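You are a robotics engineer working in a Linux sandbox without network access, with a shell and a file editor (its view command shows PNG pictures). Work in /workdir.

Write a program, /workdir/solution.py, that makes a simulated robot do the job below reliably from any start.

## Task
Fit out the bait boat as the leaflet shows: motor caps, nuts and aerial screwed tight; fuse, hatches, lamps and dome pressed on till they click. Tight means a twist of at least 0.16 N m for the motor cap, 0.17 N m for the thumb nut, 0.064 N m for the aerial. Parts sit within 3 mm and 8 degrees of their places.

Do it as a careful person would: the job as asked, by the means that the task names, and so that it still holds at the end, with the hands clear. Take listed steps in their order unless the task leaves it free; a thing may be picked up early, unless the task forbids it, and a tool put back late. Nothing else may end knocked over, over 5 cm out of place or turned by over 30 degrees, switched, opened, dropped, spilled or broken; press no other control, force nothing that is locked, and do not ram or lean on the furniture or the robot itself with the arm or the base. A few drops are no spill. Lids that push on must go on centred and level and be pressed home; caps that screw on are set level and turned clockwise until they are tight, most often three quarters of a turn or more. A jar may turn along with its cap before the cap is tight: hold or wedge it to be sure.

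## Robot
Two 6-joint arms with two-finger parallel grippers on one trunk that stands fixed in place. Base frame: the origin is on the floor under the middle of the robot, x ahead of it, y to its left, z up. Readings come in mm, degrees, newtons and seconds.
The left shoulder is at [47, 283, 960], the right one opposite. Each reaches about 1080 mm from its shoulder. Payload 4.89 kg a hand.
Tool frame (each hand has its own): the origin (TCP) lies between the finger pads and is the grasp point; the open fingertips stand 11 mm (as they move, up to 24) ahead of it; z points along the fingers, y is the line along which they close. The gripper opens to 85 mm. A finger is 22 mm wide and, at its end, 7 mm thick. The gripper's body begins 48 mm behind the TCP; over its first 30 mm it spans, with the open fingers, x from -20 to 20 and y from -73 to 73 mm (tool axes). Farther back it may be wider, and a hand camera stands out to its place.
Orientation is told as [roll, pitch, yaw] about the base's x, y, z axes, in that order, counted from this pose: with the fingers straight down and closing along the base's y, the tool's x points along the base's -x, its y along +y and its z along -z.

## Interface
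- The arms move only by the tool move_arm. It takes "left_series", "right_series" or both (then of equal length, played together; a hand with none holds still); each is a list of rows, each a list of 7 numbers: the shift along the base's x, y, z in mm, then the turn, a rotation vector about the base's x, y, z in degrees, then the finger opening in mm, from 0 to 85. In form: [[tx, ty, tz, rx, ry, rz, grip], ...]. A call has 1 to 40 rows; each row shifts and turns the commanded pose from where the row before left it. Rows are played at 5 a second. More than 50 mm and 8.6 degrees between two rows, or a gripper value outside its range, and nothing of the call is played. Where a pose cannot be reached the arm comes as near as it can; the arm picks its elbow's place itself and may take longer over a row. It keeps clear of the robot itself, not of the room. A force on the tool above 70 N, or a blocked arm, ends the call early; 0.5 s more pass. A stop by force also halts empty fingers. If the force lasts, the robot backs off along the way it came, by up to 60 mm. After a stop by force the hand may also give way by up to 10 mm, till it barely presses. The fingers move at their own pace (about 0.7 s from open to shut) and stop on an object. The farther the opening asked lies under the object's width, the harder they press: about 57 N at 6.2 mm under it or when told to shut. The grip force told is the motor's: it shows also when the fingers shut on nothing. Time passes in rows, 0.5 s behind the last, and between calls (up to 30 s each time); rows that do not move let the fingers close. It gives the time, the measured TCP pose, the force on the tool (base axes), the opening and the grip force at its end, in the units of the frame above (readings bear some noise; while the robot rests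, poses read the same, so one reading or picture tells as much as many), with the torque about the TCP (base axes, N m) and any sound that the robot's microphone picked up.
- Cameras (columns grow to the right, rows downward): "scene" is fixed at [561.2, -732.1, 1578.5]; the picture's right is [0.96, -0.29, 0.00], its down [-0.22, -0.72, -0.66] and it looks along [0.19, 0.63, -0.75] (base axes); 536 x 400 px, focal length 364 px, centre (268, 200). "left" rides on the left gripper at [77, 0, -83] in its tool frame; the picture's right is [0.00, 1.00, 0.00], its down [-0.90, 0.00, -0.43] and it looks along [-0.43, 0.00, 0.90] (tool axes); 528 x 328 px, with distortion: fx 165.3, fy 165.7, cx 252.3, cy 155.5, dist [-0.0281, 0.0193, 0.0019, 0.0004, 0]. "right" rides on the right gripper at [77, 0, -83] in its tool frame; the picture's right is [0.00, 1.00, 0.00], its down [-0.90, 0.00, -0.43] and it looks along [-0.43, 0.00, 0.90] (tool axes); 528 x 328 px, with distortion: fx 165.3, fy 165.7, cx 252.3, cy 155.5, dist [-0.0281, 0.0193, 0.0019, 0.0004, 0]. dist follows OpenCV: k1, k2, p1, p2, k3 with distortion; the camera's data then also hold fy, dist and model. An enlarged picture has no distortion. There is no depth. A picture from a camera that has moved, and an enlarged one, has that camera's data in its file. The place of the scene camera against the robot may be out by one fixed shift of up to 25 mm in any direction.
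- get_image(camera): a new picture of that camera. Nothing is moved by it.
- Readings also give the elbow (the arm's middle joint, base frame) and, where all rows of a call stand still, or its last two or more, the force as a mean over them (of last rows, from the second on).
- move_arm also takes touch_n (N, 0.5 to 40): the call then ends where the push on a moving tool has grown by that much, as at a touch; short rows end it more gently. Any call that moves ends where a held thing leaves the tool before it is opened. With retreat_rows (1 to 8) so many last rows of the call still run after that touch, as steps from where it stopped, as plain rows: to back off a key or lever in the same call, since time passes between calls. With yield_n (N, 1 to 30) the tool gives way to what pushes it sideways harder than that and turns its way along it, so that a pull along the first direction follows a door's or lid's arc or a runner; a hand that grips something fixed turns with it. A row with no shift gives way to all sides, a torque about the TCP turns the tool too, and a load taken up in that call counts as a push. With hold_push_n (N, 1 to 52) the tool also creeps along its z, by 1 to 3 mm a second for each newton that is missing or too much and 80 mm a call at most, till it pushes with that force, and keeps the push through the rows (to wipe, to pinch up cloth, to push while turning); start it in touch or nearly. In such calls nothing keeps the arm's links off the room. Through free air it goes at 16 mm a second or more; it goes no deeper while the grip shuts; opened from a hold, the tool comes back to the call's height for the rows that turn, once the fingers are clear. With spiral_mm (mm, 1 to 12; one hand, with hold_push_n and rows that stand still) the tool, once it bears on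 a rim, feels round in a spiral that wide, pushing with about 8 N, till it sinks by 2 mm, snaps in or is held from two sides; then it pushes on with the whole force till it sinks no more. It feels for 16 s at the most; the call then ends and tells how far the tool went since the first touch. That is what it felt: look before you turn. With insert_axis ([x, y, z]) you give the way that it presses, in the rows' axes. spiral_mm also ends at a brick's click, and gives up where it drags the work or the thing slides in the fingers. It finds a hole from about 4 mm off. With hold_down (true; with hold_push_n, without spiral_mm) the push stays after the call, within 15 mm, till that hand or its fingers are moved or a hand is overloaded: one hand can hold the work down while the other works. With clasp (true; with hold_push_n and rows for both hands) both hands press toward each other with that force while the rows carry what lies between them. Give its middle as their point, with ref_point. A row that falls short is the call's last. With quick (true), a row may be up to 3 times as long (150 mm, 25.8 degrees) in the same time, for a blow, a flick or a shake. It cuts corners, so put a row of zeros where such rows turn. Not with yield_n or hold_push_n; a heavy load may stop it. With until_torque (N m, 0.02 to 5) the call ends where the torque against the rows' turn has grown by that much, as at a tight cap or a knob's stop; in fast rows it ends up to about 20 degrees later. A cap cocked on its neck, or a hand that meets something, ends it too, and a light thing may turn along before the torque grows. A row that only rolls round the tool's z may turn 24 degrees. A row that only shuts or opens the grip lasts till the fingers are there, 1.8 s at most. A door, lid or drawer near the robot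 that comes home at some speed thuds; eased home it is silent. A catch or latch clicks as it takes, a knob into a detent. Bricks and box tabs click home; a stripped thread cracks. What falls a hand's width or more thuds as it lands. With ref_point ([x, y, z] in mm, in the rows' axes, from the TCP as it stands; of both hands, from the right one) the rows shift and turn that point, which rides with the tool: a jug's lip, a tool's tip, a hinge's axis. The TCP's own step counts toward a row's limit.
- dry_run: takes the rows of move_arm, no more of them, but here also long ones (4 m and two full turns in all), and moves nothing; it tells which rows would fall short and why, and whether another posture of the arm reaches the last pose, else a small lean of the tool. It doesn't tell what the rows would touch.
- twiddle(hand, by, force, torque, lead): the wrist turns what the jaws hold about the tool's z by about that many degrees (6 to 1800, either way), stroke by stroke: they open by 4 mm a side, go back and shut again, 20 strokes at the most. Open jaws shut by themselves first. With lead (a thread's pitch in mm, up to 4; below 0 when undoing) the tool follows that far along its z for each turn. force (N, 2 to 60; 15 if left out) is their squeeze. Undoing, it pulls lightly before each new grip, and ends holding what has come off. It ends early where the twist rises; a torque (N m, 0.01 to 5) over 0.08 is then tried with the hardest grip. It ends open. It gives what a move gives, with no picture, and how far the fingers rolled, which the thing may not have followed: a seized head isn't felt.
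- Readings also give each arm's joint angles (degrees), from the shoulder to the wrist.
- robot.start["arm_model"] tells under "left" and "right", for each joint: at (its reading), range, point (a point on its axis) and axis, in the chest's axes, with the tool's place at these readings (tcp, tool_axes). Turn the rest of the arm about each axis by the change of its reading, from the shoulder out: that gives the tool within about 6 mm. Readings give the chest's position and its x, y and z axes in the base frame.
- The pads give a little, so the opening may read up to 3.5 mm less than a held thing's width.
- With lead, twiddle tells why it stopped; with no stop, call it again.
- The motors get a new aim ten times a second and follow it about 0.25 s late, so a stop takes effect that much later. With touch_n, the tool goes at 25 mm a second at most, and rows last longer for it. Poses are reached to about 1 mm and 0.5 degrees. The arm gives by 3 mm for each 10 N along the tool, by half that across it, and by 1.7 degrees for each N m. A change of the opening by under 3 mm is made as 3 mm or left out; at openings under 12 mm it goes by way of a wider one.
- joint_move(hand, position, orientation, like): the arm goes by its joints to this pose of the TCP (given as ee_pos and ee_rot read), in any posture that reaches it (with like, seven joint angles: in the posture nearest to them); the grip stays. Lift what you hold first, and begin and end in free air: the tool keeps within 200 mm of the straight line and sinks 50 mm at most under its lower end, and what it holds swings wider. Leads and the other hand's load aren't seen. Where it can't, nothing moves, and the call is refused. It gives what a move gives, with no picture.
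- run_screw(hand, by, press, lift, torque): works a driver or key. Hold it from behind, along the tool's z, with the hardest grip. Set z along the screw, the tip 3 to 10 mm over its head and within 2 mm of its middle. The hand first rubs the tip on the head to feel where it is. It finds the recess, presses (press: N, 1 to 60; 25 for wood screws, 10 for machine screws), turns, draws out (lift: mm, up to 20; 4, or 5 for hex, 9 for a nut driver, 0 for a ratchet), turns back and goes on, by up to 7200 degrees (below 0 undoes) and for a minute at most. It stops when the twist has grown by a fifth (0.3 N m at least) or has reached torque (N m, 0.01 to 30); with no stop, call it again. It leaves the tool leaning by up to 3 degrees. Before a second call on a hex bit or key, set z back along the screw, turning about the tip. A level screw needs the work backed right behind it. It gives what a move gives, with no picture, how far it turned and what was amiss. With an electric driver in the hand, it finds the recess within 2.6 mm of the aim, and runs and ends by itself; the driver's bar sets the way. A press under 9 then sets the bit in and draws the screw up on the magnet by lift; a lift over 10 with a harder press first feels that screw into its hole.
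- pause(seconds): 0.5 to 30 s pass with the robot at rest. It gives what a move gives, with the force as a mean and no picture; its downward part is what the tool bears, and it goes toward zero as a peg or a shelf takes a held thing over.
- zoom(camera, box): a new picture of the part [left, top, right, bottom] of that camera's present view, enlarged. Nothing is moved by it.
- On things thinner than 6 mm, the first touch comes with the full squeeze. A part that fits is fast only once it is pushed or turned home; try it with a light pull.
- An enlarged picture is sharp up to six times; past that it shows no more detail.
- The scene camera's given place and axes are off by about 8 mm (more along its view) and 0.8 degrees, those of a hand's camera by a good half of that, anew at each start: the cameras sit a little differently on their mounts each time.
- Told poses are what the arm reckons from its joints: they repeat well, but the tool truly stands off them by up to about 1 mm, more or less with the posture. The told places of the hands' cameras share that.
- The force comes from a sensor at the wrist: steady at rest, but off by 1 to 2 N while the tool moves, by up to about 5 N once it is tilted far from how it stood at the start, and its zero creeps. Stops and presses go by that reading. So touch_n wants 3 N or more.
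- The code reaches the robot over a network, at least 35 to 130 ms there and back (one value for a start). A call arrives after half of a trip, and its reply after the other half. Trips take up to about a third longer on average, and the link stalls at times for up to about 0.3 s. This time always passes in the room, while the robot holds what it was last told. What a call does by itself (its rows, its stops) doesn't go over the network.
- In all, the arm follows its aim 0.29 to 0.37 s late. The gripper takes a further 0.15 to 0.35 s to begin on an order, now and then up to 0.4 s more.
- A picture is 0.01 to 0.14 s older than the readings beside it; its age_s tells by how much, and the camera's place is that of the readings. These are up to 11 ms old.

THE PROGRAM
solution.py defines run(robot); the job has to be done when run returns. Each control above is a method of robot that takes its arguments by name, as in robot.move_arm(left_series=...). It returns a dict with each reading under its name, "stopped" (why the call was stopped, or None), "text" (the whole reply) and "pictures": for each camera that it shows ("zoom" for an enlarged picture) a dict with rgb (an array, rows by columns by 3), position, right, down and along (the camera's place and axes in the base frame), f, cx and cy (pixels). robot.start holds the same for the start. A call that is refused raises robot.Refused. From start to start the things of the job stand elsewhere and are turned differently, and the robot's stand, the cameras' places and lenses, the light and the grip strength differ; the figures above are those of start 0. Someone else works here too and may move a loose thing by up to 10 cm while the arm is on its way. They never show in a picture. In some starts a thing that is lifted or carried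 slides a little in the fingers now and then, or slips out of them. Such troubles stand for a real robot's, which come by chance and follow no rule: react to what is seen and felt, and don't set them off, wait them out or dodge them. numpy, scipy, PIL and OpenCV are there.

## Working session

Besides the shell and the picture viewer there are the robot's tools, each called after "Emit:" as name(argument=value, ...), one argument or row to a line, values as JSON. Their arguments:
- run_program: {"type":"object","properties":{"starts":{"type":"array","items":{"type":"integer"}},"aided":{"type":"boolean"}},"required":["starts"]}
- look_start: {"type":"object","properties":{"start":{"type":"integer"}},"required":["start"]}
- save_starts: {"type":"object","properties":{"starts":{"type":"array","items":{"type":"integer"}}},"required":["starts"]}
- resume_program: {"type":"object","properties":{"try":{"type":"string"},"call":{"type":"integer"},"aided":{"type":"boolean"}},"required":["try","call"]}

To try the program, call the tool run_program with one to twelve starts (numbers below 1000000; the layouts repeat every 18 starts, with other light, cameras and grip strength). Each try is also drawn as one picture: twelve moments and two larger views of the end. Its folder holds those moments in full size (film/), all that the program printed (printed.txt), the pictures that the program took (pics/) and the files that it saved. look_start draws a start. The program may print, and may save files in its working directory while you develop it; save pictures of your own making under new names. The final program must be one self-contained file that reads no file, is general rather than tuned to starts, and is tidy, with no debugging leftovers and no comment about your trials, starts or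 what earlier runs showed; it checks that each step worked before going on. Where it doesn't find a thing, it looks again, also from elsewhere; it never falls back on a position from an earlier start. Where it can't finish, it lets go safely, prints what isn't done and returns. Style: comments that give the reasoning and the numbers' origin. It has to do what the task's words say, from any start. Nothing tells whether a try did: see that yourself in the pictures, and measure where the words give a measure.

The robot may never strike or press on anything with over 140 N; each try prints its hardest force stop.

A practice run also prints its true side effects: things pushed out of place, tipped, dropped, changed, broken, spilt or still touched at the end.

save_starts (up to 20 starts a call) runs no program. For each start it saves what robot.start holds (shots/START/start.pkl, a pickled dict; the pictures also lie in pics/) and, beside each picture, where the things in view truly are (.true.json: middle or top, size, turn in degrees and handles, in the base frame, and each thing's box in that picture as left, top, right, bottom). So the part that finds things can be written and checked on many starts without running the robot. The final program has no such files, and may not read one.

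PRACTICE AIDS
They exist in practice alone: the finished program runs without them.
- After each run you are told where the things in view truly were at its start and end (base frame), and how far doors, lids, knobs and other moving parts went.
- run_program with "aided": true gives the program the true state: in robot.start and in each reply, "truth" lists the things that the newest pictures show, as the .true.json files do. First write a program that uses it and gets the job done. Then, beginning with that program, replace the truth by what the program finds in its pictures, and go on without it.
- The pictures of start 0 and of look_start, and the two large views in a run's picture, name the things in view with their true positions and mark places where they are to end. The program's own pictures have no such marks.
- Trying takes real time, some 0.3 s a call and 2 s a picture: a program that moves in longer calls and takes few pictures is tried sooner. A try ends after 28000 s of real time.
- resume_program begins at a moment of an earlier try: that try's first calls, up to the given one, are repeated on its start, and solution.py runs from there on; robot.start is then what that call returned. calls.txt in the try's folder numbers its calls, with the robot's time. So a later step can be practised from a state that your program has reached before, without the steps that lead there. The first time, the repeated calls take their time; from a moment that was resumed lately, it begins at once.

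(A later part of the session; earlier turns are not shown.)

```bash
cd /workdir; ls; ls runs; for s in 1 19 37 55; do echo "=== $s"; cat runs/008_start$s/log.txt | cut -c1-260; done
```

```text
__pycache__
base0.py
cal1.pkl
cal2.pkl
cal3.pkl
dev.py
ex.py
kin.py
mont.py
pics
runs
shots
solution.py
src
start0
t1.py
t2.py
t3.py
t4.py
v
002_start1
003_start1
004_start1
006_start1
007_start1
007_start10
007_start18
007_start3
008_start1
008_start19
008_start37
008_start55
=== 1
 [ 480 -420 1100] right [480.2, -419.4, 1100.1] [0.1, -0.2, 0.0] F [-0.3, -0.4, -0.7] T [0.05, -0.01, 0.01] w 85.2 0.0 | None 1.8
over motor [720.8 269.6 940. ] left [720.3, 269.9, 939.7] [-0.1, 0.1, 0.0] F [-0.4, -0.4, -0.2] T [0.04, -0.06, 0.01] w 44.4 0.1 | None 3.8
 [720.8 269.6 822.8] left [721.1, 269.3, 823.1] [0.0, 0.0, 0.0] F [-0.2, -0.3, -0.1] T [0.04, -0.02, 0.0] w 44.4 0.1 | None 5.2
 [720.8 269.6 807.8] left [720.5, 269.9, 807.3] [-0.1, 0.0, 0.0] F [-0.1, -0.5, -0.2] T [0.08, -0.01, 0.01] w 44.4 0.0 | None 6.4
grip left [720.4, 269.8, 807.4] [-0.1, 0.0, 0.0] F [0.2, -0.4, -0.3] T [0.07, 0.02, 0.02] w 28.1 63.8 | None 8.0
lift [720.8 269.6 940. ] left [720.4, 270.2, 939.9] [-0.1, 0.0, 0.0] F [-0.6, -0.4, -1.7] T [0.07, -0.07, -0.02] w 28.1 63.1 | None 9.4
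over seat [648.4  84.3 940. ] left [648.9, 83.7, 939.5] [0.2, -0.1, 0.1] F [0.3, 0.3, -1.3] T [-0.04, 0.06, -0.01] w 28.1 63.7 | None 11.4
 [648.4  84.3 914.8] left [648.6, 84.5, 915.3] [0.1, -0.1, 0.0] F [0.7, -0.3, -0.9] T [0.04, 0.11, 0.01] w 28.1 63.5 | None 12.4
touch [648.4  84.3 863.8] left [648.6, 84.2, 869.3] [0.1, -0.1, 0.0] F [0.2, -0.3, 0.7] T [0.07, -0.01, 0.03] w 28.1 63.8 | stopped in row 11 (left hand): the force on the tool changed by as much as was asked; the commanded pose now lies on the row's line, as 
    >> stopped in row 11 (left hand): the force on the tool changed by as much as was asked; the commanded pose now lies on the row's line, as far along as the tool got
grip left [648.7, 84.2, 869.3] [0.0, 0.1, 0.1] F [0.1, -0.3, -0.1] T [0.05, 0.01, 0.02] w 40.4 0.0 | None 17.2
 [648.7  84.2 940. ] left [648.5, 84.1, 939.6] [0.0, 0.1, 0.1] F [-0.1, -0.7, -0.3] T [0.09, -0.01, -0.02] w 40.4 0.1 | None 18.4
over cap [538.2 259.4 940. ] left [537.7, 259.4, 940.4] [-0.2, 0.0, 0.1] F [-0.2, -0.4, -0.4] T [0.07, -0.04, 0.0] w 62.4 0.2 | None 20.4
 [538.2 259.4 787.7] left [538.3, 259.7, 788.3] [0.0, 0.1, 0.0] F [0.1, -0.1, -0.3] T [0.01, 0.03, 0.01] w 62.4 0.1 | None 22.0
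 [538.2 259.4 772.7] left [537.9, 259.5, 772.3] [0.2, -0.1, -0.4] F [0.0, -0.6, -0.1] T [0.07, 0.0, 0.01] w 62.4 0.1 | None 23.2
grip left [537.9, 259.6, 772.2] [0.1, 0.0, -0.3] F [0.2, -0.3, 0.3] T [0.02, 0.04, 0.01] w 0.0 50.8 | None 25.0
lift [538.2 259.4 940. ] left [538.7, 258.8, 940.3] [0.1, -0.2, 0.1] F [0.0, 0.3, -0.8] T [-0.05, -0.01, -0.02] w 0.0 51.4 | None 26.8
over seat [648.4  84.3 940. ] left [648.1, 85.2, 940.1] [0.1, -0.2, 0.2] F [-0.2, -0.3, -0.2] T [0.02, -0.01, -0.01] w 0.0 51.3 | None 29.8
 [648.4  84.3 889.7] left [648.4, 84.3, 889.3] [-0.1, 0.3, -0.3] F [0.3, -0.1, -0.1] T [0.01, 0.04, 0.01] w 0.0 50.8 | None 31.0
touch [648.4  84.3 858.7] left [648.8, 84.4, 880.6] [-0.1, 0.3, -0.3] F [0.3, -0.4, 0.5] T [0.07, 0.05, 0.03] w 0.0 51.0 | stopped in row 5 (left hand): the force on the tool changed by as much as was asked; the commanded pose now lies on the row's line, as fa
    >> stopped in row 5 (left hand): the force on the tool changed by as much as was asked; the commanded pose now lies on the row's line, as far along as the tool got
twiddle {'by': 720, 'force': 20, 'torque': 0.22, 'lead': 3} left [648.7, 84.4, 880.6] [-0.1, 0.3, -0.3] F [0.0, -0.5, 0.0] T [0.06, 0.03, 0.02] w 0.0 51.4 | the jaws are shut, and hold nothing 35.1
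    >> fingers rolled: 0.0
    >> strokes: 0
    >> stopped: the jaws are shut, and hold nothing
twiddle {'by': 720, 'force': 20, 'torque': 0.22, 'lead': 3} left [648.7, 84.4, 880.6] [-0.1, 0.3, -0.3] F [0.1, -0.4, -0.1] T [0.05, 0.03, 0.02] w 0.0 51.2 | the jaws are shut, and hold nothing 37.4
    >> fingers rolled: 0.0
    >> strokes: 0
    >> stopped: the jaws are shut, and hold nothing
grip left [648.3, 83.2, 880.4] [-0.1, 0.3, -0.3] F [0.3, 0.1, -0.6] T [-0.02, 0.05, 0.01] w 60.0 0.1 | None 40.1
 [648.3  83.2 940. ] left [648.4, 83.3, 939.8] [-0.1, 0.2, -0.3] F [0.1, -0.3, -0.2] T [0.05, 0.01, 0.01] w 60.0 0.1 | None 41.3
over bat [649. 253. 940.] left [649.1, 252.5, 939.8] [0.3, -0.2, -92.6] F [0.0, -0.8, -0.8] T [0.13, -0.01, -0.01] w 50.0 0.1 | None 44.6
 [649.  253.  819.2] left [649.3, 253.4, 820.0] [-0.3, 0.0, -93.1] F [0.3, 0.1, -0.2] T [-0.01, 0.05, 0.03] w 50.0 0.0 | None 46.0
 [649.  253.  804.2] left [648.9, 253.4, 803.3] [0.0, 0.3, -93.1] F [-0.5, -0.3, 0.1] T [0.04, -0.06, 0.01] w 50.0 0.1 | None 47.2
grip left [649.2, 252.9, 803.3] [0.0, 0.3, -93.1] F [-0.3, -0.3, 0.1] T [0.09, -0.02, 0.02] w 34.0 61.9 | None 49.5
lift [649. 253. 940.] left [648.5, 252.7, 939.7] [0.1, -0.1, -93.1] F [-0.1, -0.3, -2.9] T [0.05, 0.01, 0.0] w 34.0 62.6 | None 50.9
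over seat [641.4 -25.7 940. ] left [641.8, -24.7, 940.7] [-0.3, -0.2, -89.9] F [0.1, -0.1, -2.8] T [0.01, 0.03, 0.0] w 34.0 61.8 | None 54.0
 [641.4 -25.7 911.2] left [642.0, -26.3, 910.5] [0.2, 0.1, -89.9] F [0.1, -0.2, -2.3] T [0.03, 0.01, 0.01] w 34.0 61.6 | None 56.0
touch [641.4 -25.7 860.2] left [640.8, -25.8, 863.1] [0.0, 0.2, -90.0] F [1.9, -1.9, 2.6] T [0.15, -0.08, 0.02] w 34.0 61.7 | None 59.2
grip left [640.8, -25.7, 863.1] [0.0, 0.2, -90.0] F [0.4, -0.2, -0.4] T [0.03, 0.09, 0.02] w 46.0 0.1 | None 61.0
 [640.8 -25.7 940. ] left [639.8, -25.4, 937.2] [0.1, 0.2, -90.0] F [0.2, 0.0, -0.5] T [0.0, 0.03, -0.01] w 46.0 0.1 | None 62.2
over hatch [904.1 287.4 900. ] left [904.6, 287.6, 900.6] [-0.2, 0.0, -103.1] F [0.5, -0.4, -0.9] T [0.07, 0.06, 0.02] w 70.0 0.0 | None 65.1
 [904.1 287.4 783.2] left [904.0, 287.7, 782.7] [0.1, -0.3, -103.0] F [0.3, -0.4, -0.5] T [0.04, 0.05, 0.0] w 70.0 0.0 | None 66.5
 [904.1 287.4 768.2] left [904.3, 287.4, 768.1] [-0.2, 0.1, -103.5] F [0.6, -0.2, -0.1] T [0.03, 0.09, 0.02] w 70.4 0.0 | None 67.7
grip left [904.3, 287.4, 768.3] [-0.2, 0.1, -103.5] F [0.5, -0.2, -0.4] T [0.02, 0.07, 0.02] w 54.0 62.4 | None 70.0
lift [904.1 287.4 900. ] left [903.8, 286.9, 900.0] [-0.1, 0.1, -103.0] F [-0.3, 0.0, -0.6] T [0.01, -0.03, -0.01] w 54.0 62.1 | None 71.3
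over seat [641.4 -25.7 900. ] left [641.3, -25.2, 900.5] [0.2, 0.0, -90.2] F [-0.3, -0.5, -0.6] T [0.07, -0.01, 0.0] w 54.0 62.1 | None 74.2
 [641.4 -25.7 890.2] left [641.4, -25.1, 890.1] [0.1, -0.1, -89.7] F [0.6, 0.0, -0.4] T [-0.01, 0.1, 0.03] w 54.0 62.3 | None 75.2
touch [641.4 -25.7 854.2] left [641.9, -25.8, 861.7] [0.0, 0.0, -90.2] F [0.8, 0.0, 0.4] T [0.01, 0.14, 0.02] w 54.0 62.0 | stopped in row 8 (left hand): the force on the tool changed by as much as was asked; the commanded pose now lies on the row's line, as f
    >> stopped in row 8 (left hand): the force on the tool changed by as much as was asked; the commanded pose now lies on the row's line, as far along as the tool got
push 15 {} left [642.1, -25.9, 861.3] [-0.1, 0.1, -90.2] F [-1.4, 2.1, 15.8] T [0.09, 0.35, 0.02] w 54.0 62.4 | None 80.6
push 25 {} left [642.0, -25.6, 860.4] [-0.1, 0.1, -90.1] F [-2.6, 3.5, 24.3] T [0.27, 0.41, 0.01] w 54.0 62.0 | None 83.4
    >> heard: snap
push 35 {} left [642.1, -25.6, 860.3] [0.0, 0.1, -90.1] F [-4.9, 5.3, 35.8] T [0.27, 0.45, 0.02] w 54.0 62.9 | None 86.2
push 48 {} left [642.0, -25.7, 860.0] [0.4, 0.0, -90.0] F [-8.9, 7.7, 47.5] T [0.3, 0.38, 0.09] w 54.0 62.9 | None 89.0
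grip left [642.0, -25.7, 860.1] [0.4, 0.0, -90.0] F [-0.1, -0.3, -0.5] T [0.04, -0.01, 0.0] w 65.6 0.0 | None 91.2
 [642.  -25.7 940. ] left [641.1, -26.4, 916.2] [0.1, 0.0, -90.0] F [0.4, -0.4, -0.4] T [0.05, 0.07, -0.02] w 65.6 0.1 | None 92.4
=== 19
 [ 480  420 1100] left [479.6, 419.8, 1099.5] [-0.2, -0.1, 0.0] F [0.0, 0.2, -0.4] T [-0.02, 0.0, 0.01] w 85.2 0.1 | None 1.7
off [-2.12132034e+00 -1.23380277e-14  2.79074898e+01]
over fuse [ 476.5 -339.1  940. ] right [476.0, -338.9, 940.2] [-0.2, -45.2, -8.0] F [1.0, -0.3, -0.6] T [-0.02, 0.04, 0.03] w 42.4 0.1 | None 3.6
 [ 476.5 -339.1  778.1] right [476.9, -339.7, 778.4] [0.1, -44.9, -8.1] F [0.8, -0.9, -0.7] T [0.05, 0.04, 0.08] w 42.4 0.1 | None 5.4
 [ 476.5 -339.1  763.1] right [476.7, -339.5, 772.1] [0.2, -44.7, -8.2] F [0.6, -0.3, -0.8] T [-0.01, 0.0, 0.04] w 42.4 0.0 | None 6.5
    >> right hand out of reach, approached as far as the arm can: row 2 (row 2: the arm would meet the robot's body; short by 8.0 mm and 0.0 degrees)
grip right [476.7, -339.5, 772.0] [0.2, -44.8, -8.3] F [0.4, -0.5, 0.3] T [0.01, 0.06, 0.04] w 0.0 44.1 | stopped in row 1 (right hand): the held thing left the tool; the commanded pose is now the measured one 7.9
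    >> stopped in row 1 (right hand): the held thing left the tool; the commanded pose is now the measured one
lift [ 476.5 -339.1  940. ] right [475.8, -338.8, 940.3] [0.2, -44.8, -8.3] F [0.6, -0.3, -0.9] T [0.02, -0.03, 0.02] w 0.0 43.9 | None 9.5
over seat [ 714.4 -191.5  940. ] right [715.2, -191.5, 939.6] [0.3, 45.0, 90.1] F [1.4, 0.1, -1.6] T [-0.17, 0.14, -0.15] w 0.0 43.9 | None 13.6
 [ 714.4 -191.5  879.6] right [714.5, -192.1, 880.1] [0.1, 45.1, 90.5] F [2.0, -0.3, -1.6] T [-0.12, 0.23, -0.2] w 0.0 44.3 | None 14.8
touch [ 714.4 -191.5  851.6] right [714.0, -191.0, 857.3] [-0.3, 44.7, 89.6] F [1.0, -0.2, -1.8] T [-0.19, 0.14, -0.11] w 0.0 43.8 | stopped in row 6 (right hand): the force on the tool changed by as much as was asked; the commanded pose now lies on the row's 
    >> stopped in row 6 (right hand): the force on the tool changed by as much as was asked; the commanded pose now lies on the row's line, as far along as the tool got
push 15 {'insert_axis': [0, 0, -1]} right [714.3, -194.2, 851.0] [-0.3, 45.5, 89.7] F [-3.0, -9.6, 14.0] T [-0.43, 0.29, -0.11] w 0.0 43.8 | None 19.8
push 25 {'insert_axis': [0, 0, -1]} right [714.4, -187.6, 837.3] [-0.8, 44.9, 89.3] F [-1.5, 8.5, 19.9] T [-0.6, 0.17, -0.15] w 0.0 44.6 | None 22.5
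push 35 {'insert_axis': [0, 0, -1]} right [714.4, -188.0, 835.2] [-1.4, 44.9, 89.4] F [-5.9, 0.8, 35.9] T [-0.32, 0.25, -0.07] w 0.0 51.2 | None 25.3
grip right [715.5, -187.5, 840.2] [-1.7, 44.8, 89.5] F [-1.1, -2.1, 8.0] T [-0.2, -0.02, -0.11] w 38.0 0.0 | None 28.6
 [ 715.5 -187.5  940. ] right [713.8, -191.5, 919.2] [-0.2, 44.7, 89.9] F [1.3, -1.7, -1.7] T [0.0, 0.16, -0.13] w 39.2 0.0 | None 30.8
over rx [ 728.5 -509.8  940. ] right [728.7, -509.9, 940.6] [0.2, -0.1, -38.5] F [0.7, -0.4, 0.6] T [0.02, 0.1, 0.02] w 50.4 0.1 | None 34.9
 [ 728.5 -509.8  799.2] right [728.5, -509.5, 798.6] [0.0, 0.3, -38.4] F [1.1, -0.1, 0.1] T [0.0, 0.14, 0.02] w 50.4 0.1 | None 36.3
 [ 728.5 -509.8  784.2] right [728.3, -510.3, 784.8] [-0.1, -0.2, -38.0] F [2.0, 0.5, -0.2] T [-0.09, 0.28, 0.01] w 50.4 0.1 | None 37.4
grip right [728.6, -510.1, 784.8] [-0.1, -0.1, -38.0] F [1.6, 0.4, 0.7] T [-0.07, 0.22, 0.0] w 34.0 60.1 | None 38.9
lift [ 728.5 -509.8  940. ] right [728.7, -509.8, 939.5] [0.0, 0.1, -38.5] F [0.7, 0.0, -0.1] T [-0.02, 0.11, 0.03] w 34.0 61.1 | None 40.5
over seat [ 714.4 -177.7  940. ] right [713.2, -176.7, 939.2] [0.0, -0.2, 90.3] F [1.4, 0.8, -0.2] T [-0.13, 0.16, 0.03] w 34.0 61.0 | None 44.6
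 [ 714.4 -177.7  889.2] right [715.2, -178.4, 889.4] [0.0, -0.1, 89.7] F [1.6, -1.0, 0.4] T [0.12, 0.21, 0.01] w 34.0 60.7 | None 45.8
touch [ 714.4 -177.7  858.2] right [714.9, -177.8, 881.8] [-0.1, 0.2, 89.8] F [0.9, -0.1, 1.4] T [0.02, 0.11, 0.04] w 34.0 60.7 | stopped in row 5 (right hand): the force on the tool changed by as much as was asked; the commanded pose now lies on the row's lin
    >> stopped in row 5 (right hand): the force on the tool changed by as much as was asked; the commanded pose now lies on the row's line, as far along as the tool got
grip right [714.9, -177.8, 881.8] [-0.1, 0.2, 89.8] F [0.9, -0.2, 0.8] T [0.03, 0.12, 0.04] w 42.4 0.0 | None 48.8
 [ 714.9 -177.8  940. ] right [714.8, -178.0, 939.8] [-0.1, 0.2, 89.8] F [0.8, -0.1, 0.3] T [-0.01, 0.09, 0.0] w 42.4 0.0 | None 50.0
over bow [ 718.8 -409.3  940. ] right [718.5, -409.8, 940.0] [0.2, -0.2, 90.3] F [0.2, 0.4, -0.1] T [-0.06, 0.04, 0.02] w 72.4 0.0 | None 52.1
 [ 718.8 -409.3  782.8] right [719.1, -409.3, 782.2] [0.1, 0.0, 90.3] F [0.8, -0.5, 0.2] T [0.05, 0.08, 0.03] w 72.4 0.1 | None 53.8
 [ 718.8 -409.3  767.8] right [719.2, -409.1, 768.5] [0.1, 0.2, 90.3] F [0.3, 0.5, 0.5] T [-0.05, 0.06, 0.03] w 72.4 0.2 | None 54.9
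grip right [719.1, -409.1, 768.5] [0.0, 0.2, 90.3] F [0.5, 0.4, 0.7] T [-0.03, 0.07, 0.03] w 56.0 59.8 | None 57.0
lift [ 718.8 -409.3  940. ] right [718.7, -408.6, 940.2] [-0.2, -0.1, 90.3] F [1.7, 0.0, 0.0] T [-0.03, 0.23, 0.0] w 56.0 60.1 | None 58.8
over seat [ 714.4 -190.7  940. ] right [713.5, -191.1, 939.4] [0.1, -0.2, 90.2] F [1.4, -0.7, 0.7] T [0.1, 0.2, 0.01] w 56.0 59.1 | None 60.8
 [ 714.4 -190.7  889.8] right [714.3, -190.6, 890.2] [-0.3, 0.2, 90.2] F [0.8, 0.0, 0.1] T [0.0, 0.11, 0.03] w 56.0 59.5 | None 61.9
touch [ 714.4 -190.7  853.8] right [714.9, -191.5, 864.7] [-0.1, 0.6, 89.6] F [1.4, 0.7, 0.6] T [-0.1, 0.14, 0.02] w 56.0 59.7 | stopped in row 8 (right hand): the force on the tool changed by as much as was asked; the commanded pose now lies on the row's line
    >> stopped in row 8 (right hand): the force on the tool changed by as much as was asked; the commanded pose now lies on the row's line, as far along as the tool got
push 15 {} right [714.9, -191.6, 855.9] [-0.1, 0.0, 89.9] F [-4.3, -5.9, 16.5] T [0.2, 0.67, 0.03] w 56.0 59.9 | None 67.3
push 25 {} right [714.9, -193.4, 853.7] [-0.2, -0.4, 89.9] F [-7.7, -11.2, 24.3] T [0.26, -0.19, 0.2] w 56.0 60.2 | None 70.0
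push 35 {} right [715.2, -193.6, 853.2] [-0.2, -0.2, 89.9] F [-5.2, -12.2, 33.2] T [0.05, 0.4, 0.24] w 56.0 59.9 | None 72.7
push 48 {} right [715.3, -193.5, 853.1] [-0.3, 0.1, 89.9] F [-9.1, -12.8, 45.9] T [-0.07, 0.38, 0.22] w 56.0 60.4 | None 75.5
grip right [715.5, -193.2, 853.3] [-0.3, 0.6, 90.1] F [1.3, -0.5, -0.8] T [0.03, 0.18, 0.02] w 68.8 0.1 | None 78.0
 [ 715.5 -193.2  940. ] right [714.7, -191.1, 917.6] [0.2, 0.0, 89.7] F [1.1, -0.1, -0.5] T [-0.01, 0.15, 0.03] w 68.8 0.0 | None 79.1
over hopper [ 530.3 -231.2  940. ] right [530.2, -231.0, 939.3] [-0.2, 0.2, 90.2] F [1.3, -0.4, 0.4] T [0.06, 0.2, 0.01] w 68.8 0.1 | None 80.9
 [ 530.3 -231.2  818.6] right [530.6, -230.8, 819.1] [0.3, 0.0, 90.7] F [1.3, -0.2, 0.6] T [0.01, 0.18, 0.04] w 68.8 0.0 | None 82.2
 [ 530.3 -231.2  803.6] right [530.0, -230.8, 804.2] [0.0, -0.4, 90.2] F [1.0, 1.1, 0.0] T [-0.18, 0.15, 0.02] w 68.8 0.2 | None 83.3
grip right [530.0, -230.8, 804.4] [-0.1, -0.4, 90.2] F [1.2, 0.6, -0.1] T [-0.08, 0.16, 0.02] w 51.6 60.1 | None 85.5
lift [ 530.3 -231.2  940. ] right [530.1, -231.7, 939.4] [0.0, 0.3, 90.7] F [0.9, -0.5, -0.9] T [0.05, 0.15, 0.01] w 51.6 60.7 | None 86.9
over seat [714.4 -25.7 940. ] right [714.7, -25.7, 940.2] [0.1, -0.2, 89.8] F [1.0, -0.1, -1.3] T [0.01, 0.13, 0.01] w 51.6 60.5 | None 89.2
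 [714.4 -25.7 904.6] right [713.7, -26.0, 904.8] [-0.3, 0.2, 90.2] F [0.4, 0.6, -0.5] T [-0.08, 0.05, 0.02] w 51.6 60.4 | None 90.1
touch [714.4 -25.7 853.6] right [714.5, -25.5, 896.9] [-0.3, 0.1, 90.2] F [1.5, -0.7, 1.3] T [0.21, 0.23, 0.01] w 51.6 60.0 | stopped in row 5 (right hand): the force on the tool changed by as much as was asked; the commanded pose now lies on the row's line, a
    >> stopped in row 5 (right hand): the force on the tool changed by as much as was asked; the commanded pose now lies on the row's line, as far along as the tool got
grip right [714.5, -25.6, 896.8] [-0.3, 0.0, 90.2] F [1.3, -0.8, -0.3] T [0.13, 0.18, 0.03] w 64.4 0.0 | None 93.2
 [714.5 -25.6 946.8] right [714.2, -25.7, 946.4] [-0.3, 0.0, 90.2] F [1.0, -0.6, -0.8] T [0.08, 0.14, 0.01] w 64.4 0.0 | None 94.3
=== 37
 [ 480 -420 1100] right [479.7, -419.8, 1099.9] [0.3, -0.1, -0.1] F [0.3, -0.2, -0.5] T [0.02, 0.07, 0.01] w 85.2 0.0 | None 1.7
over handle [502.4  39.8 980. ] left [502.5, 39.0, 979.3] [-0.2, 0.0, -88.5] F [0.6, 0.8, -0.5] T [-0.11, 0.1, -0.01] w 34.4 0.1 | None 4.5
 [502.4  39.8 836.3] left [502.0, 40.3, 836.7] [0.2, -0.1, -88.6] F [-0.1, 0.5, -0.2] T [-0.07, -0.01, 0.01] w 34.4 0.1 | None 5.8
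 [502.4  39.8 821.3] left [502.5, 40.2, 820.9] [0.2, -0.1, -88.6] F [-0.3, 0.7, -0.6] T [-0.09, -0.05, 0.02] w 34.4 0.1 | None 6.9
grip left [502.6, 40.1, 820.9] [-0.2, 0.1, -88.6] F [-0.2, 1.1, -0.5] T [-0.14, -0.07, 0.0] w 17.6 73.1 | None 8.3
lift [502.4  39.8 980. ] left [502.2, 39.6, 980.5] [0.1, -0.1, -88.6] F [0.0, 0.7, -1.2] T [-0.09, 0.0, -0.02] w 17.6 72.8 | None 9.8
over seat [714.4 -25.7 980. ] left [714.8, -26.3, 979.9] [-0.2, 0.2, -89.9] F [-0.2, 0.4, -0.9] T [-0.06, -0.03, -0.02] w 17.6 72.7 | None 11.6
 [714.4 -25.7 955.3] left [713.4, -25.5, 955.3] [0.3, 0.0, -89.9] F [-0.2, 0.4, -0.7] T [-0.04, -0.02, 0.01] w 17.6 72.4 | None 12.5
touch [714.4 -25.7 919.3] left [714.4, -25.4, 925.0] [0.2, 0.0, -90.1] F [0.0, 0.0, -0.3] T [-0.08, 0.06, 0.0] w 17.6 73.2 | stopped in row 8 (left hand): the force on the tool changed by as much as was asked; the commanded pose now lies on the row's line, as 
    >> stopped in row 8 (left hand): the force on the tool changed by as much as was asked; the commanded pose now lies on the row's line, as far along as the tool got
grip left [714.5, -25.4, 925.0] [0.2, 0.0, -90.1] F [0.0, 0.1, -0.2] T [-0.01, 0.0, 0.0] w 40.0 0.1 | None 16.4
 [714.5 -25.4 990. ] left [714.4, -25.2, 989.7] [0.2, 0.0, -90.1] F [0.3, 0.9, -0.5] T [-0.12, 0.04, -0.02] w 40.0 0.0 | None 17.4
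over nut [558.4  34.7 990. ] left [558.5, 33.8, 989.1] [-0.1, -0.1, 0.1] F [0.5, 0.7, -0.5] T [-0.1, 0.08, 0.0] w 40.0 0.0 | None 20.5
 [558.4  34.7 782. ] left [558.0, 35.3, 783.2] [-0.1, 0.0, 0.0] F [-0.1, 0.0, 0.1] T [0.01, -0.02, 0.01] w 40.0 0.1 | None 22.1
 [558.4  34.7 767. ] left [558.7, 34.8, 766.8] [-0.1, 0.0, 0.0] F [0.3, 0.6, -0.3] T [-0.08, 0.05, 0.01] w 40.0 0.1 | None 23.2
grip left [558.7, 34.8, 766.9] [-0.1, 0.0, 0.0] F [0.2, 0.9, 0.3] T [-0.12, 0.05, 0.01] w 24.8 73.1 | None 24.9
lift [558.4  34.7 990. ] left [558.4, 35.0, 989.6] [-0.1, 0.0, 0.0] F [0.5, 0.3, -0.9] T [-0.05, 0.05, -0.02] w 24.8 72.5 | None 26.5
over seat [714.4  76.3 990. ] left [714.2, 75.8, 990.2] [0.4, 0.1, -0.5] F [-0.9, 0.3, -0.6] T [-0.04, -0.12, 0.0] w 24.8 73.1 | None 28.1
 [714.4  76.3 899. ] left [714.2, 76.2, 899.0] [-0.1, 0.1, 0.1] F [-0.3, 0.3, -0.8] T [-0.05, -0.04, -0.01] w 24.8 72.7 | None 29.2
touch [714.4  76.3 873. ] left [714.4, 76.7, 884.7] [-0.1, 0.2, 0.1] F [-0.5, 1.1, 1.5] T [-0.15, -0.08, 0.0] w 24.8 72.6 | stopped in row 6 (left hand): the force on the tool changed by as much as was asked; the commanded pose now lies on the row's line, as f
    >> stopped in row 6 (left hand): the force on the tool changed by as much as was asked; the commanded pose now lies on the row's line, as far along as the tool got
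twiddle {'by': 720, 'force': 20, 'torque': 0.22, 'lead': 1.5} left [714.0, 76.8, 887.6] [0.2, -0.8, 0.8] F [0.0, 0.5, -1.0] T [-0.07, -0.01, -0.01] w 37.2 0.0 | None 86.1
    >> fingers rolled: 720.0
    >> strokes: 6
twiddle {'by': 720, 'force': 20, 'torque': 0.22, 'lead': 1.5} left [713.8, 77.5, 889.9] [1.1, 0.5, -113.6] F [0.2, 0.7, -0.6] T [-0.12, 0.02, -0.01] w 0.0 57.9 | the grip shut on nothing 149.4
    >> fingers rolled: 433.0
    >> strokes: 6
    >> stopped: the grip shut on nothing
twiddle {'by': 720, 'force': 20, 'torque': 0.22, 'lead': 1.5} left [713.7, 77.6, 890.4] [1.0, 0.5, -113.6] F [-0.2, 1.0, -0.5] T [-0.14, -0.02, 0.0] w 0.0 58.5 | the jaws are shut, and hold nothing 151.6
    >> fingers rolled: 0.0
    >> strokes: 0
    >> stopped: the jaws are shut, and hold nothing
grip left [713.7, 77.6, 890.4] [1.0, 0.5, -113.6] F [-0.4, 0.9, -0.6] T [-0.13, -0.04, 0.0] w 40.0 0.2 | None 153.1
 [713.7  77.6 990. ] left [713.1, 78.2, 990.4] [1.0, 0.5, -113.6] F [-0.5, 0.2, -0.7] T [-0.02, -0.06, -0.02] w 40.0 0.0 | None 154.3
=== 55
 [ 480  420 1100] left [480.0, 419.9, 1100.0] [-0.2, -0.2, -0.1] F [0.3, 0.3, 0.0] T [-0.04, 0.04, 0.01] w 85.3 0.1 | None 1.7
off [ 1.06066017e+00 -1.01224824e-13  1.99709759e+01]
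over lamp [563.1 -99.  940. ] right [563.3, -99.0, 939.0] [0.1, 45.1, 98.6] F [-0.5, -0.2, 0.6] T [0.03, -0.05, 0.12] w 34.3 0.0 | None 5.0
 [563.1 -99.  779.6] right [562.6, -98.3, 812.7] [-0.4, 44.9, 98.4] F [-2.8, -0.9, 2.5] T [0.12, -0.19, 0.2] w 34.3 0.1 | stopped in row 4 (right hand): the force on the tool passed its limit at 70 N (the readings are from after the stop); the commanded pose i
    >> stops so far: 1, the hardest at 70 N
    >> stopped in row 4 (right hand): the force on the tool passed its limit at 70 N (the readings are from after the stop); the commanded pose is now the measured one
 [563.1 -99.  764.6] right [561.1, -96.3, 790.1] [-3.7, 43.9, 97.7] F [-0.9, -0.7, 0.7] T [0.09, -0.11, 0.2] w 34.3 0.0 | stopped in row 5 (right hand): the force on the tool passed its limit at 70 N (the readings are from after the stop); the commanded pose i
    >> stops so far: 2, the hardest at 70 N
    >> stopped in row 5 (right hand): the force on the tool passed its limit at 70 N (the readings are from after the stop); the commanded pose is now the measured one
grip right [561.5, -95.1, 790.9] [-3.0, 44.3, 97.8] F [-0.4, -0.3, 0.8] T [0.06, -0.03, 0.11] w 0.0 48.8 | None 9.6
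    >> stops so far: 2, the hardest at 70 N
lift [563.1 -99.  940. ] right [562.5, -99.3, 941.0] [0.0, 44.7, 98.5] F [-0.8, 0.2, 0.5] T [0.0, -0.08, 0.13] w 0.0 48.1 | None 11.3
    >> stops so far: 2, the hardest at 70 N
over seat [ 778.6 -135.5  940. ] right [778.7, -135.3, 939.3] [-0.1, -46.7, 45.1] F [-0.5, 0.6, 1.0] T [-0.15, -0.01, -0.17] w 0.0 48.1 | None 14.8
    >> stops so far: 2, the hardest at 70 N
 [ 778.6 -135.5  881.3] right [778.6, -135.6, 881.8] [0.4, -47.3, 44.8] F [-0.1, 0.5, 1.4] T [-0.16, 0.05, -0.13] w 0.0 48.1 | None 15.9
    >> stops so far: 2, the hardest at 70 N
touch [ 778.6 -135.5  855.3] right [778.3, -136.0, 863.0] [-0.4, -47.1, 45.4] F [-0.9, 0.5, 1.6] T [-0.13, 0.07, -0.11] w 0.0 48.2 | stopped in row 6 (right hand): the force on the tool changed by as much as was asked; the commanded pose now lies on the row's 
    >> stops so far: 2, the hardest at 70 N
    >> stopped in row 6 (right hand): the force on the tool changed by as much as was asked; the commanded pose now lies on the row's line, as far along as the tool got
push 12 {'insert_axis': [0, 0, -1]} right [777.6, -137.2, 861.6] [-0.6, -47.3, 45.6] F [-3.8, -1.4, 10.9] T [-0.11, 0.0, -0.12] w 0.0 48.7 | None 20.8
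    >> stops so far: 2, the hardest at 70 N
push 20 {'insert_axis': [0, 0, -1]} right [777.0, -137.7, 860.6] [-0.9, -47.7, 45.9] F [-7.0, -3.1, 20.2] T [-0.01, -0.02, -0.06] w 0.0 48.0 | None 23.5
    >> stops so far: 2, the hardest at 70 N
push 30 {'insert_axis': [0, 0, -1]} right [776.1, -138.5, 859.1] [-1.2, -48.2, 46.1] F [-8.5, -5.7, 29.9] T [0.0, -0.13, -0.12] w 0.0 50.1 | None 26.2
    >> stops so far: 2, the hardest at 70 N
grip right [775.8, -139.1, 858.4] [-1.2, -48.1, 46.1] F [0.5, 0.7, 1.0] T [-0.16, 0.08, -0.11] w 34.0 0.2 | None 28.7
    >> stops so far: 2, the hardest at 70 N
 [ 775.8 -139.1  940. ] right [778.2, -136.1, 926.4] [-0.2, -46.9, 44.9] F [0.8, 0.6, 0.4] T [-0.12, 0.07, -0.08] w 34.0 0.0 | None 29.8
    >> stops so far: 2, the hardest at 70 N
over aerial [ 542.1 -491.1  960. ] right [541.9, -490.6, 959.9] [0.2, -0.3, 0.0] F [0.7, 0.1, -0.4] T [-0.02, 0.09, 0.01] w 24.1 0.0 | None 32.5
    >> stops so far: 2, the hardest at 70 N
 [ 542.1 -491.1  882.7] right [542.6, -490.8, 882.7] [-0.2, 0.5, 0.1] F [0.3, 0.1, 0.6] T [-0.02, 0.06, 0.01] w 24.1 0.0 | None 33.6
    >> stops so far: 2, the hardest at 70 N
 [ 542.1 -491.1  867.7] right [542.7, -490.8, 867.4] [0.1, 0.1, 0.1] F [0.3, 0.2, 0.5] T [-0.03, 0.04, 0.0] w 24.1 0.2 | None 34.7
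    >> stops so far: 2, the hardest at 70 N
grip right [542.5, -491.1, 867.0] [0.4, -0.3, 0.1] F [0.3, 0.1, 0.5] T [-0.02, 0.04, 0.01] w 8.2 60.0 | None 36.2
    >> stops so far: 2, the hardest at 70 N
lift [ 542.1 -491.1  960. ] right [541.8, -491.6, 961.0] [-0.3, -0.2, 0.1] F [0.4, 0.0, -0.6] T [0.0, 0.06, -0.01] w 8.2 59.6 | None 37.3
    >> stops so far: 2, the hardest at 70 N
over seat [ 560.   60. 1000.] right [560.8, 59.5, 999.0] [-0.2, 0.2, 0.0] F [-0.4, 0.3, 0.1] T [-0.04, -0.05, -0.01] w 8.2 60.1 | None 41.4
    >> stops so far: 2, the hardest at 70 N
 [560.   60.  871.7] right [559.3, 61.1, 871.9] [-0.2, 0.2, 0.0] F [0.3, -0.2, 0.1] T [0.01, 0.04, 0.01] w 8.2 59.4 | None 43.6
    >> stops so far: 2, the hardest at 70 N
touch [560.   60.  845.7] right [559.9, 60.5, 848.9] [0.0, -0.2, 0.0] F [-0.1, 0.2, 0.6] T [-0.05, -0.01, 0.02] w 8.2 59.7 | stopped in row 6 (right hand): the force on the tool changed by as much as was asked; the commanded pose now lies on the row's line, as
    >> stops so far: 2, the hardest at 70 N
    >> stopped in row 6 (right hand): the force on the tool changed by as much as was asked; the commanded pose now lies on the row's line, as far along as the tool got
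grip right [559.9, 60.5, 848.9] [0.0, -0.2, 0.0] F [0.0, 0.3, 0.3] T [-0.07, 0.01, 0.02] w 30.3 0.1 | None 47.2
    >> stops so far: 2, the hardest at 70 N
 [ 559.9   60.5 1000. ] right [559.2, 60.0, 1000.7] [0.1, -0.3, 0.0] F [0.1, 0.3, -0.5] T [-0.04, 0.01, 0.01] w 30.3 0.1 | None 48.7
    >> stops so far: 2, the hardest at 70 N
 [ 480 -420 1100] right [480.1, -419.5, 1098.5] [0.5, -0.1, -0.4] F [0.4, 0.0, 0.1] T [0.0, 0.08, -0.01] w 30.3 0.0 | None 51.8
    >> stops so far: 2, the hardest at 70 N
over aerial2 [ 560.   60. 1000.] left [560.2, 61.3, 1000.1] [0.1, -0.1, 0.0] F [-0.1, 0.2, 0.1] T [-0.03, 0.0, -0.01] w 24.5 0.0 | None 55.0
    >> stops so far: 2, the hardest at 70 N
 [560.   60.  866.7] left [559.3, 58.4, 866.6] [-0.1, 0.0, 0.0] F [0.1, 0.1, 0.1] T [-0.01, 0.02, 0.02] w 24.5 0.1 | None 57.1
    >> stops so far: 2, the hardest at 70 N
 [560.   60.  851.7] left [560.1, 60.5, 851.6] [-0.1, 0.0, 0.0] F [0.1, -0.2, -0.3] T [0.03, 0.02, 0.01] w 24.5 0.0 | None 58.2
    >> stops so far: 2, the hardest at 70 N
grip left [560.1, 60.4, 851.4] [-0.1, 0.0, 0.0] F [0.2, -0.1, 0.0] T [-0.01, 0.03, 0.01] w 8.5 59.8 | None 59.9
    >> stops so far: 2, the hardest at 70 N
lift [ 560.   60. 1000.] left [560.3, 59.8, 1000.4] [0.3, 0.1, 0.0] F [0.0, -0.2, -0.7] T [0.03, 0.02, -0.01] w 8.5 59.7 | None 61.4
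    >> stops so far: 2, the hardest at 70 N
over seat [ 788.4  142.3 1000. ] left [788.4, 143.2, 1000.9] [-0.2, 0.1, 0.0] F [0.0, -0.1, -0.2] T [0.01, 0.0, -0.01] w 8.5 59.7 | None 63.5
    >> stops so far: 2, the hardest at 70 N
 [788.4 142.3 963.7] left [788.7, 141.9, 962.2] [0.1, -0.1, 0.0] F [0.0, 0.0, 0.4] T [0.01, -0.01, 0.0] w 8.5 59.8 | None 64.4
    >> stops so far: 2, the hardest at 70 N
touch [788.4 142.3 937.7] left [788.6, 141.6, 954.2] [0.2, -0.2, 0.0] F [-0.2, 0.0, 0.9] T [-0.02, -0.01, 0.01] w 8.5 59.9 | stopped in row 4 (left hand): the force on the tool changed by as much as was asked; the commanded pose now lies on the row's line, as 
    >> stops so far: 2, the hardest at 70 N
    >> stopped in row 4 (left hand): the force on the tool changed by as much as was asked; the commanded pose now lies on the row's line, as far along as the tool got
twiddle {'by': 720, 'force': 20, 'torque': 0.09, 'lead': 1} left [790.8, 143.6, 952.7] [0.2, -0.2, -0.4] F [0.0, -0.2, 0.2] T [0.02, 0.01, 0.02] w 13.6 0.2 | None 116.7
    >> stops so far: 2, the hardest at 70 N
    >> fingers rolled: 720.0
    >> strokes: 6
twiddle {'by': 720, 'force': 20, 'torque': 0.09, 'lead': 1} left [790.7, 143.3, 951.7] [0.2, -0.2, -95.7] F [-0.1, -0.4, 0.4] T [0.05, -0.02, -0.01] w 13.6 0.0 | the twist at the wrist rose to the torque asked for 155.2
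    >> stops so far: 2, the hardest at 70 N
    >> fingers rolled: 466.0
    >> strokes: 5
    >> stopped: the twist at the wrist rose to the torque asked for
grip left [790.7, 143.3, 951.7] [0.2, -0.2, -95.7] F [-0.1, -0.2, 0.1] T [0.03, 0.0, 0.01] w 29.6 0.0 | None 156.5
    >> stops so far: 2, the hardest at 70 N
 [ 790.7  143.3 1001.7] left [790.9, 143.4, 1001.5] [0.2, -0.2, -95.7] F [0.0, -0.3, 0.1] T [0.04, 0.0, 0.0] w 29.6 0.2 | None 157.6
    >> stops so far: 2, the hardest at 70 N
```

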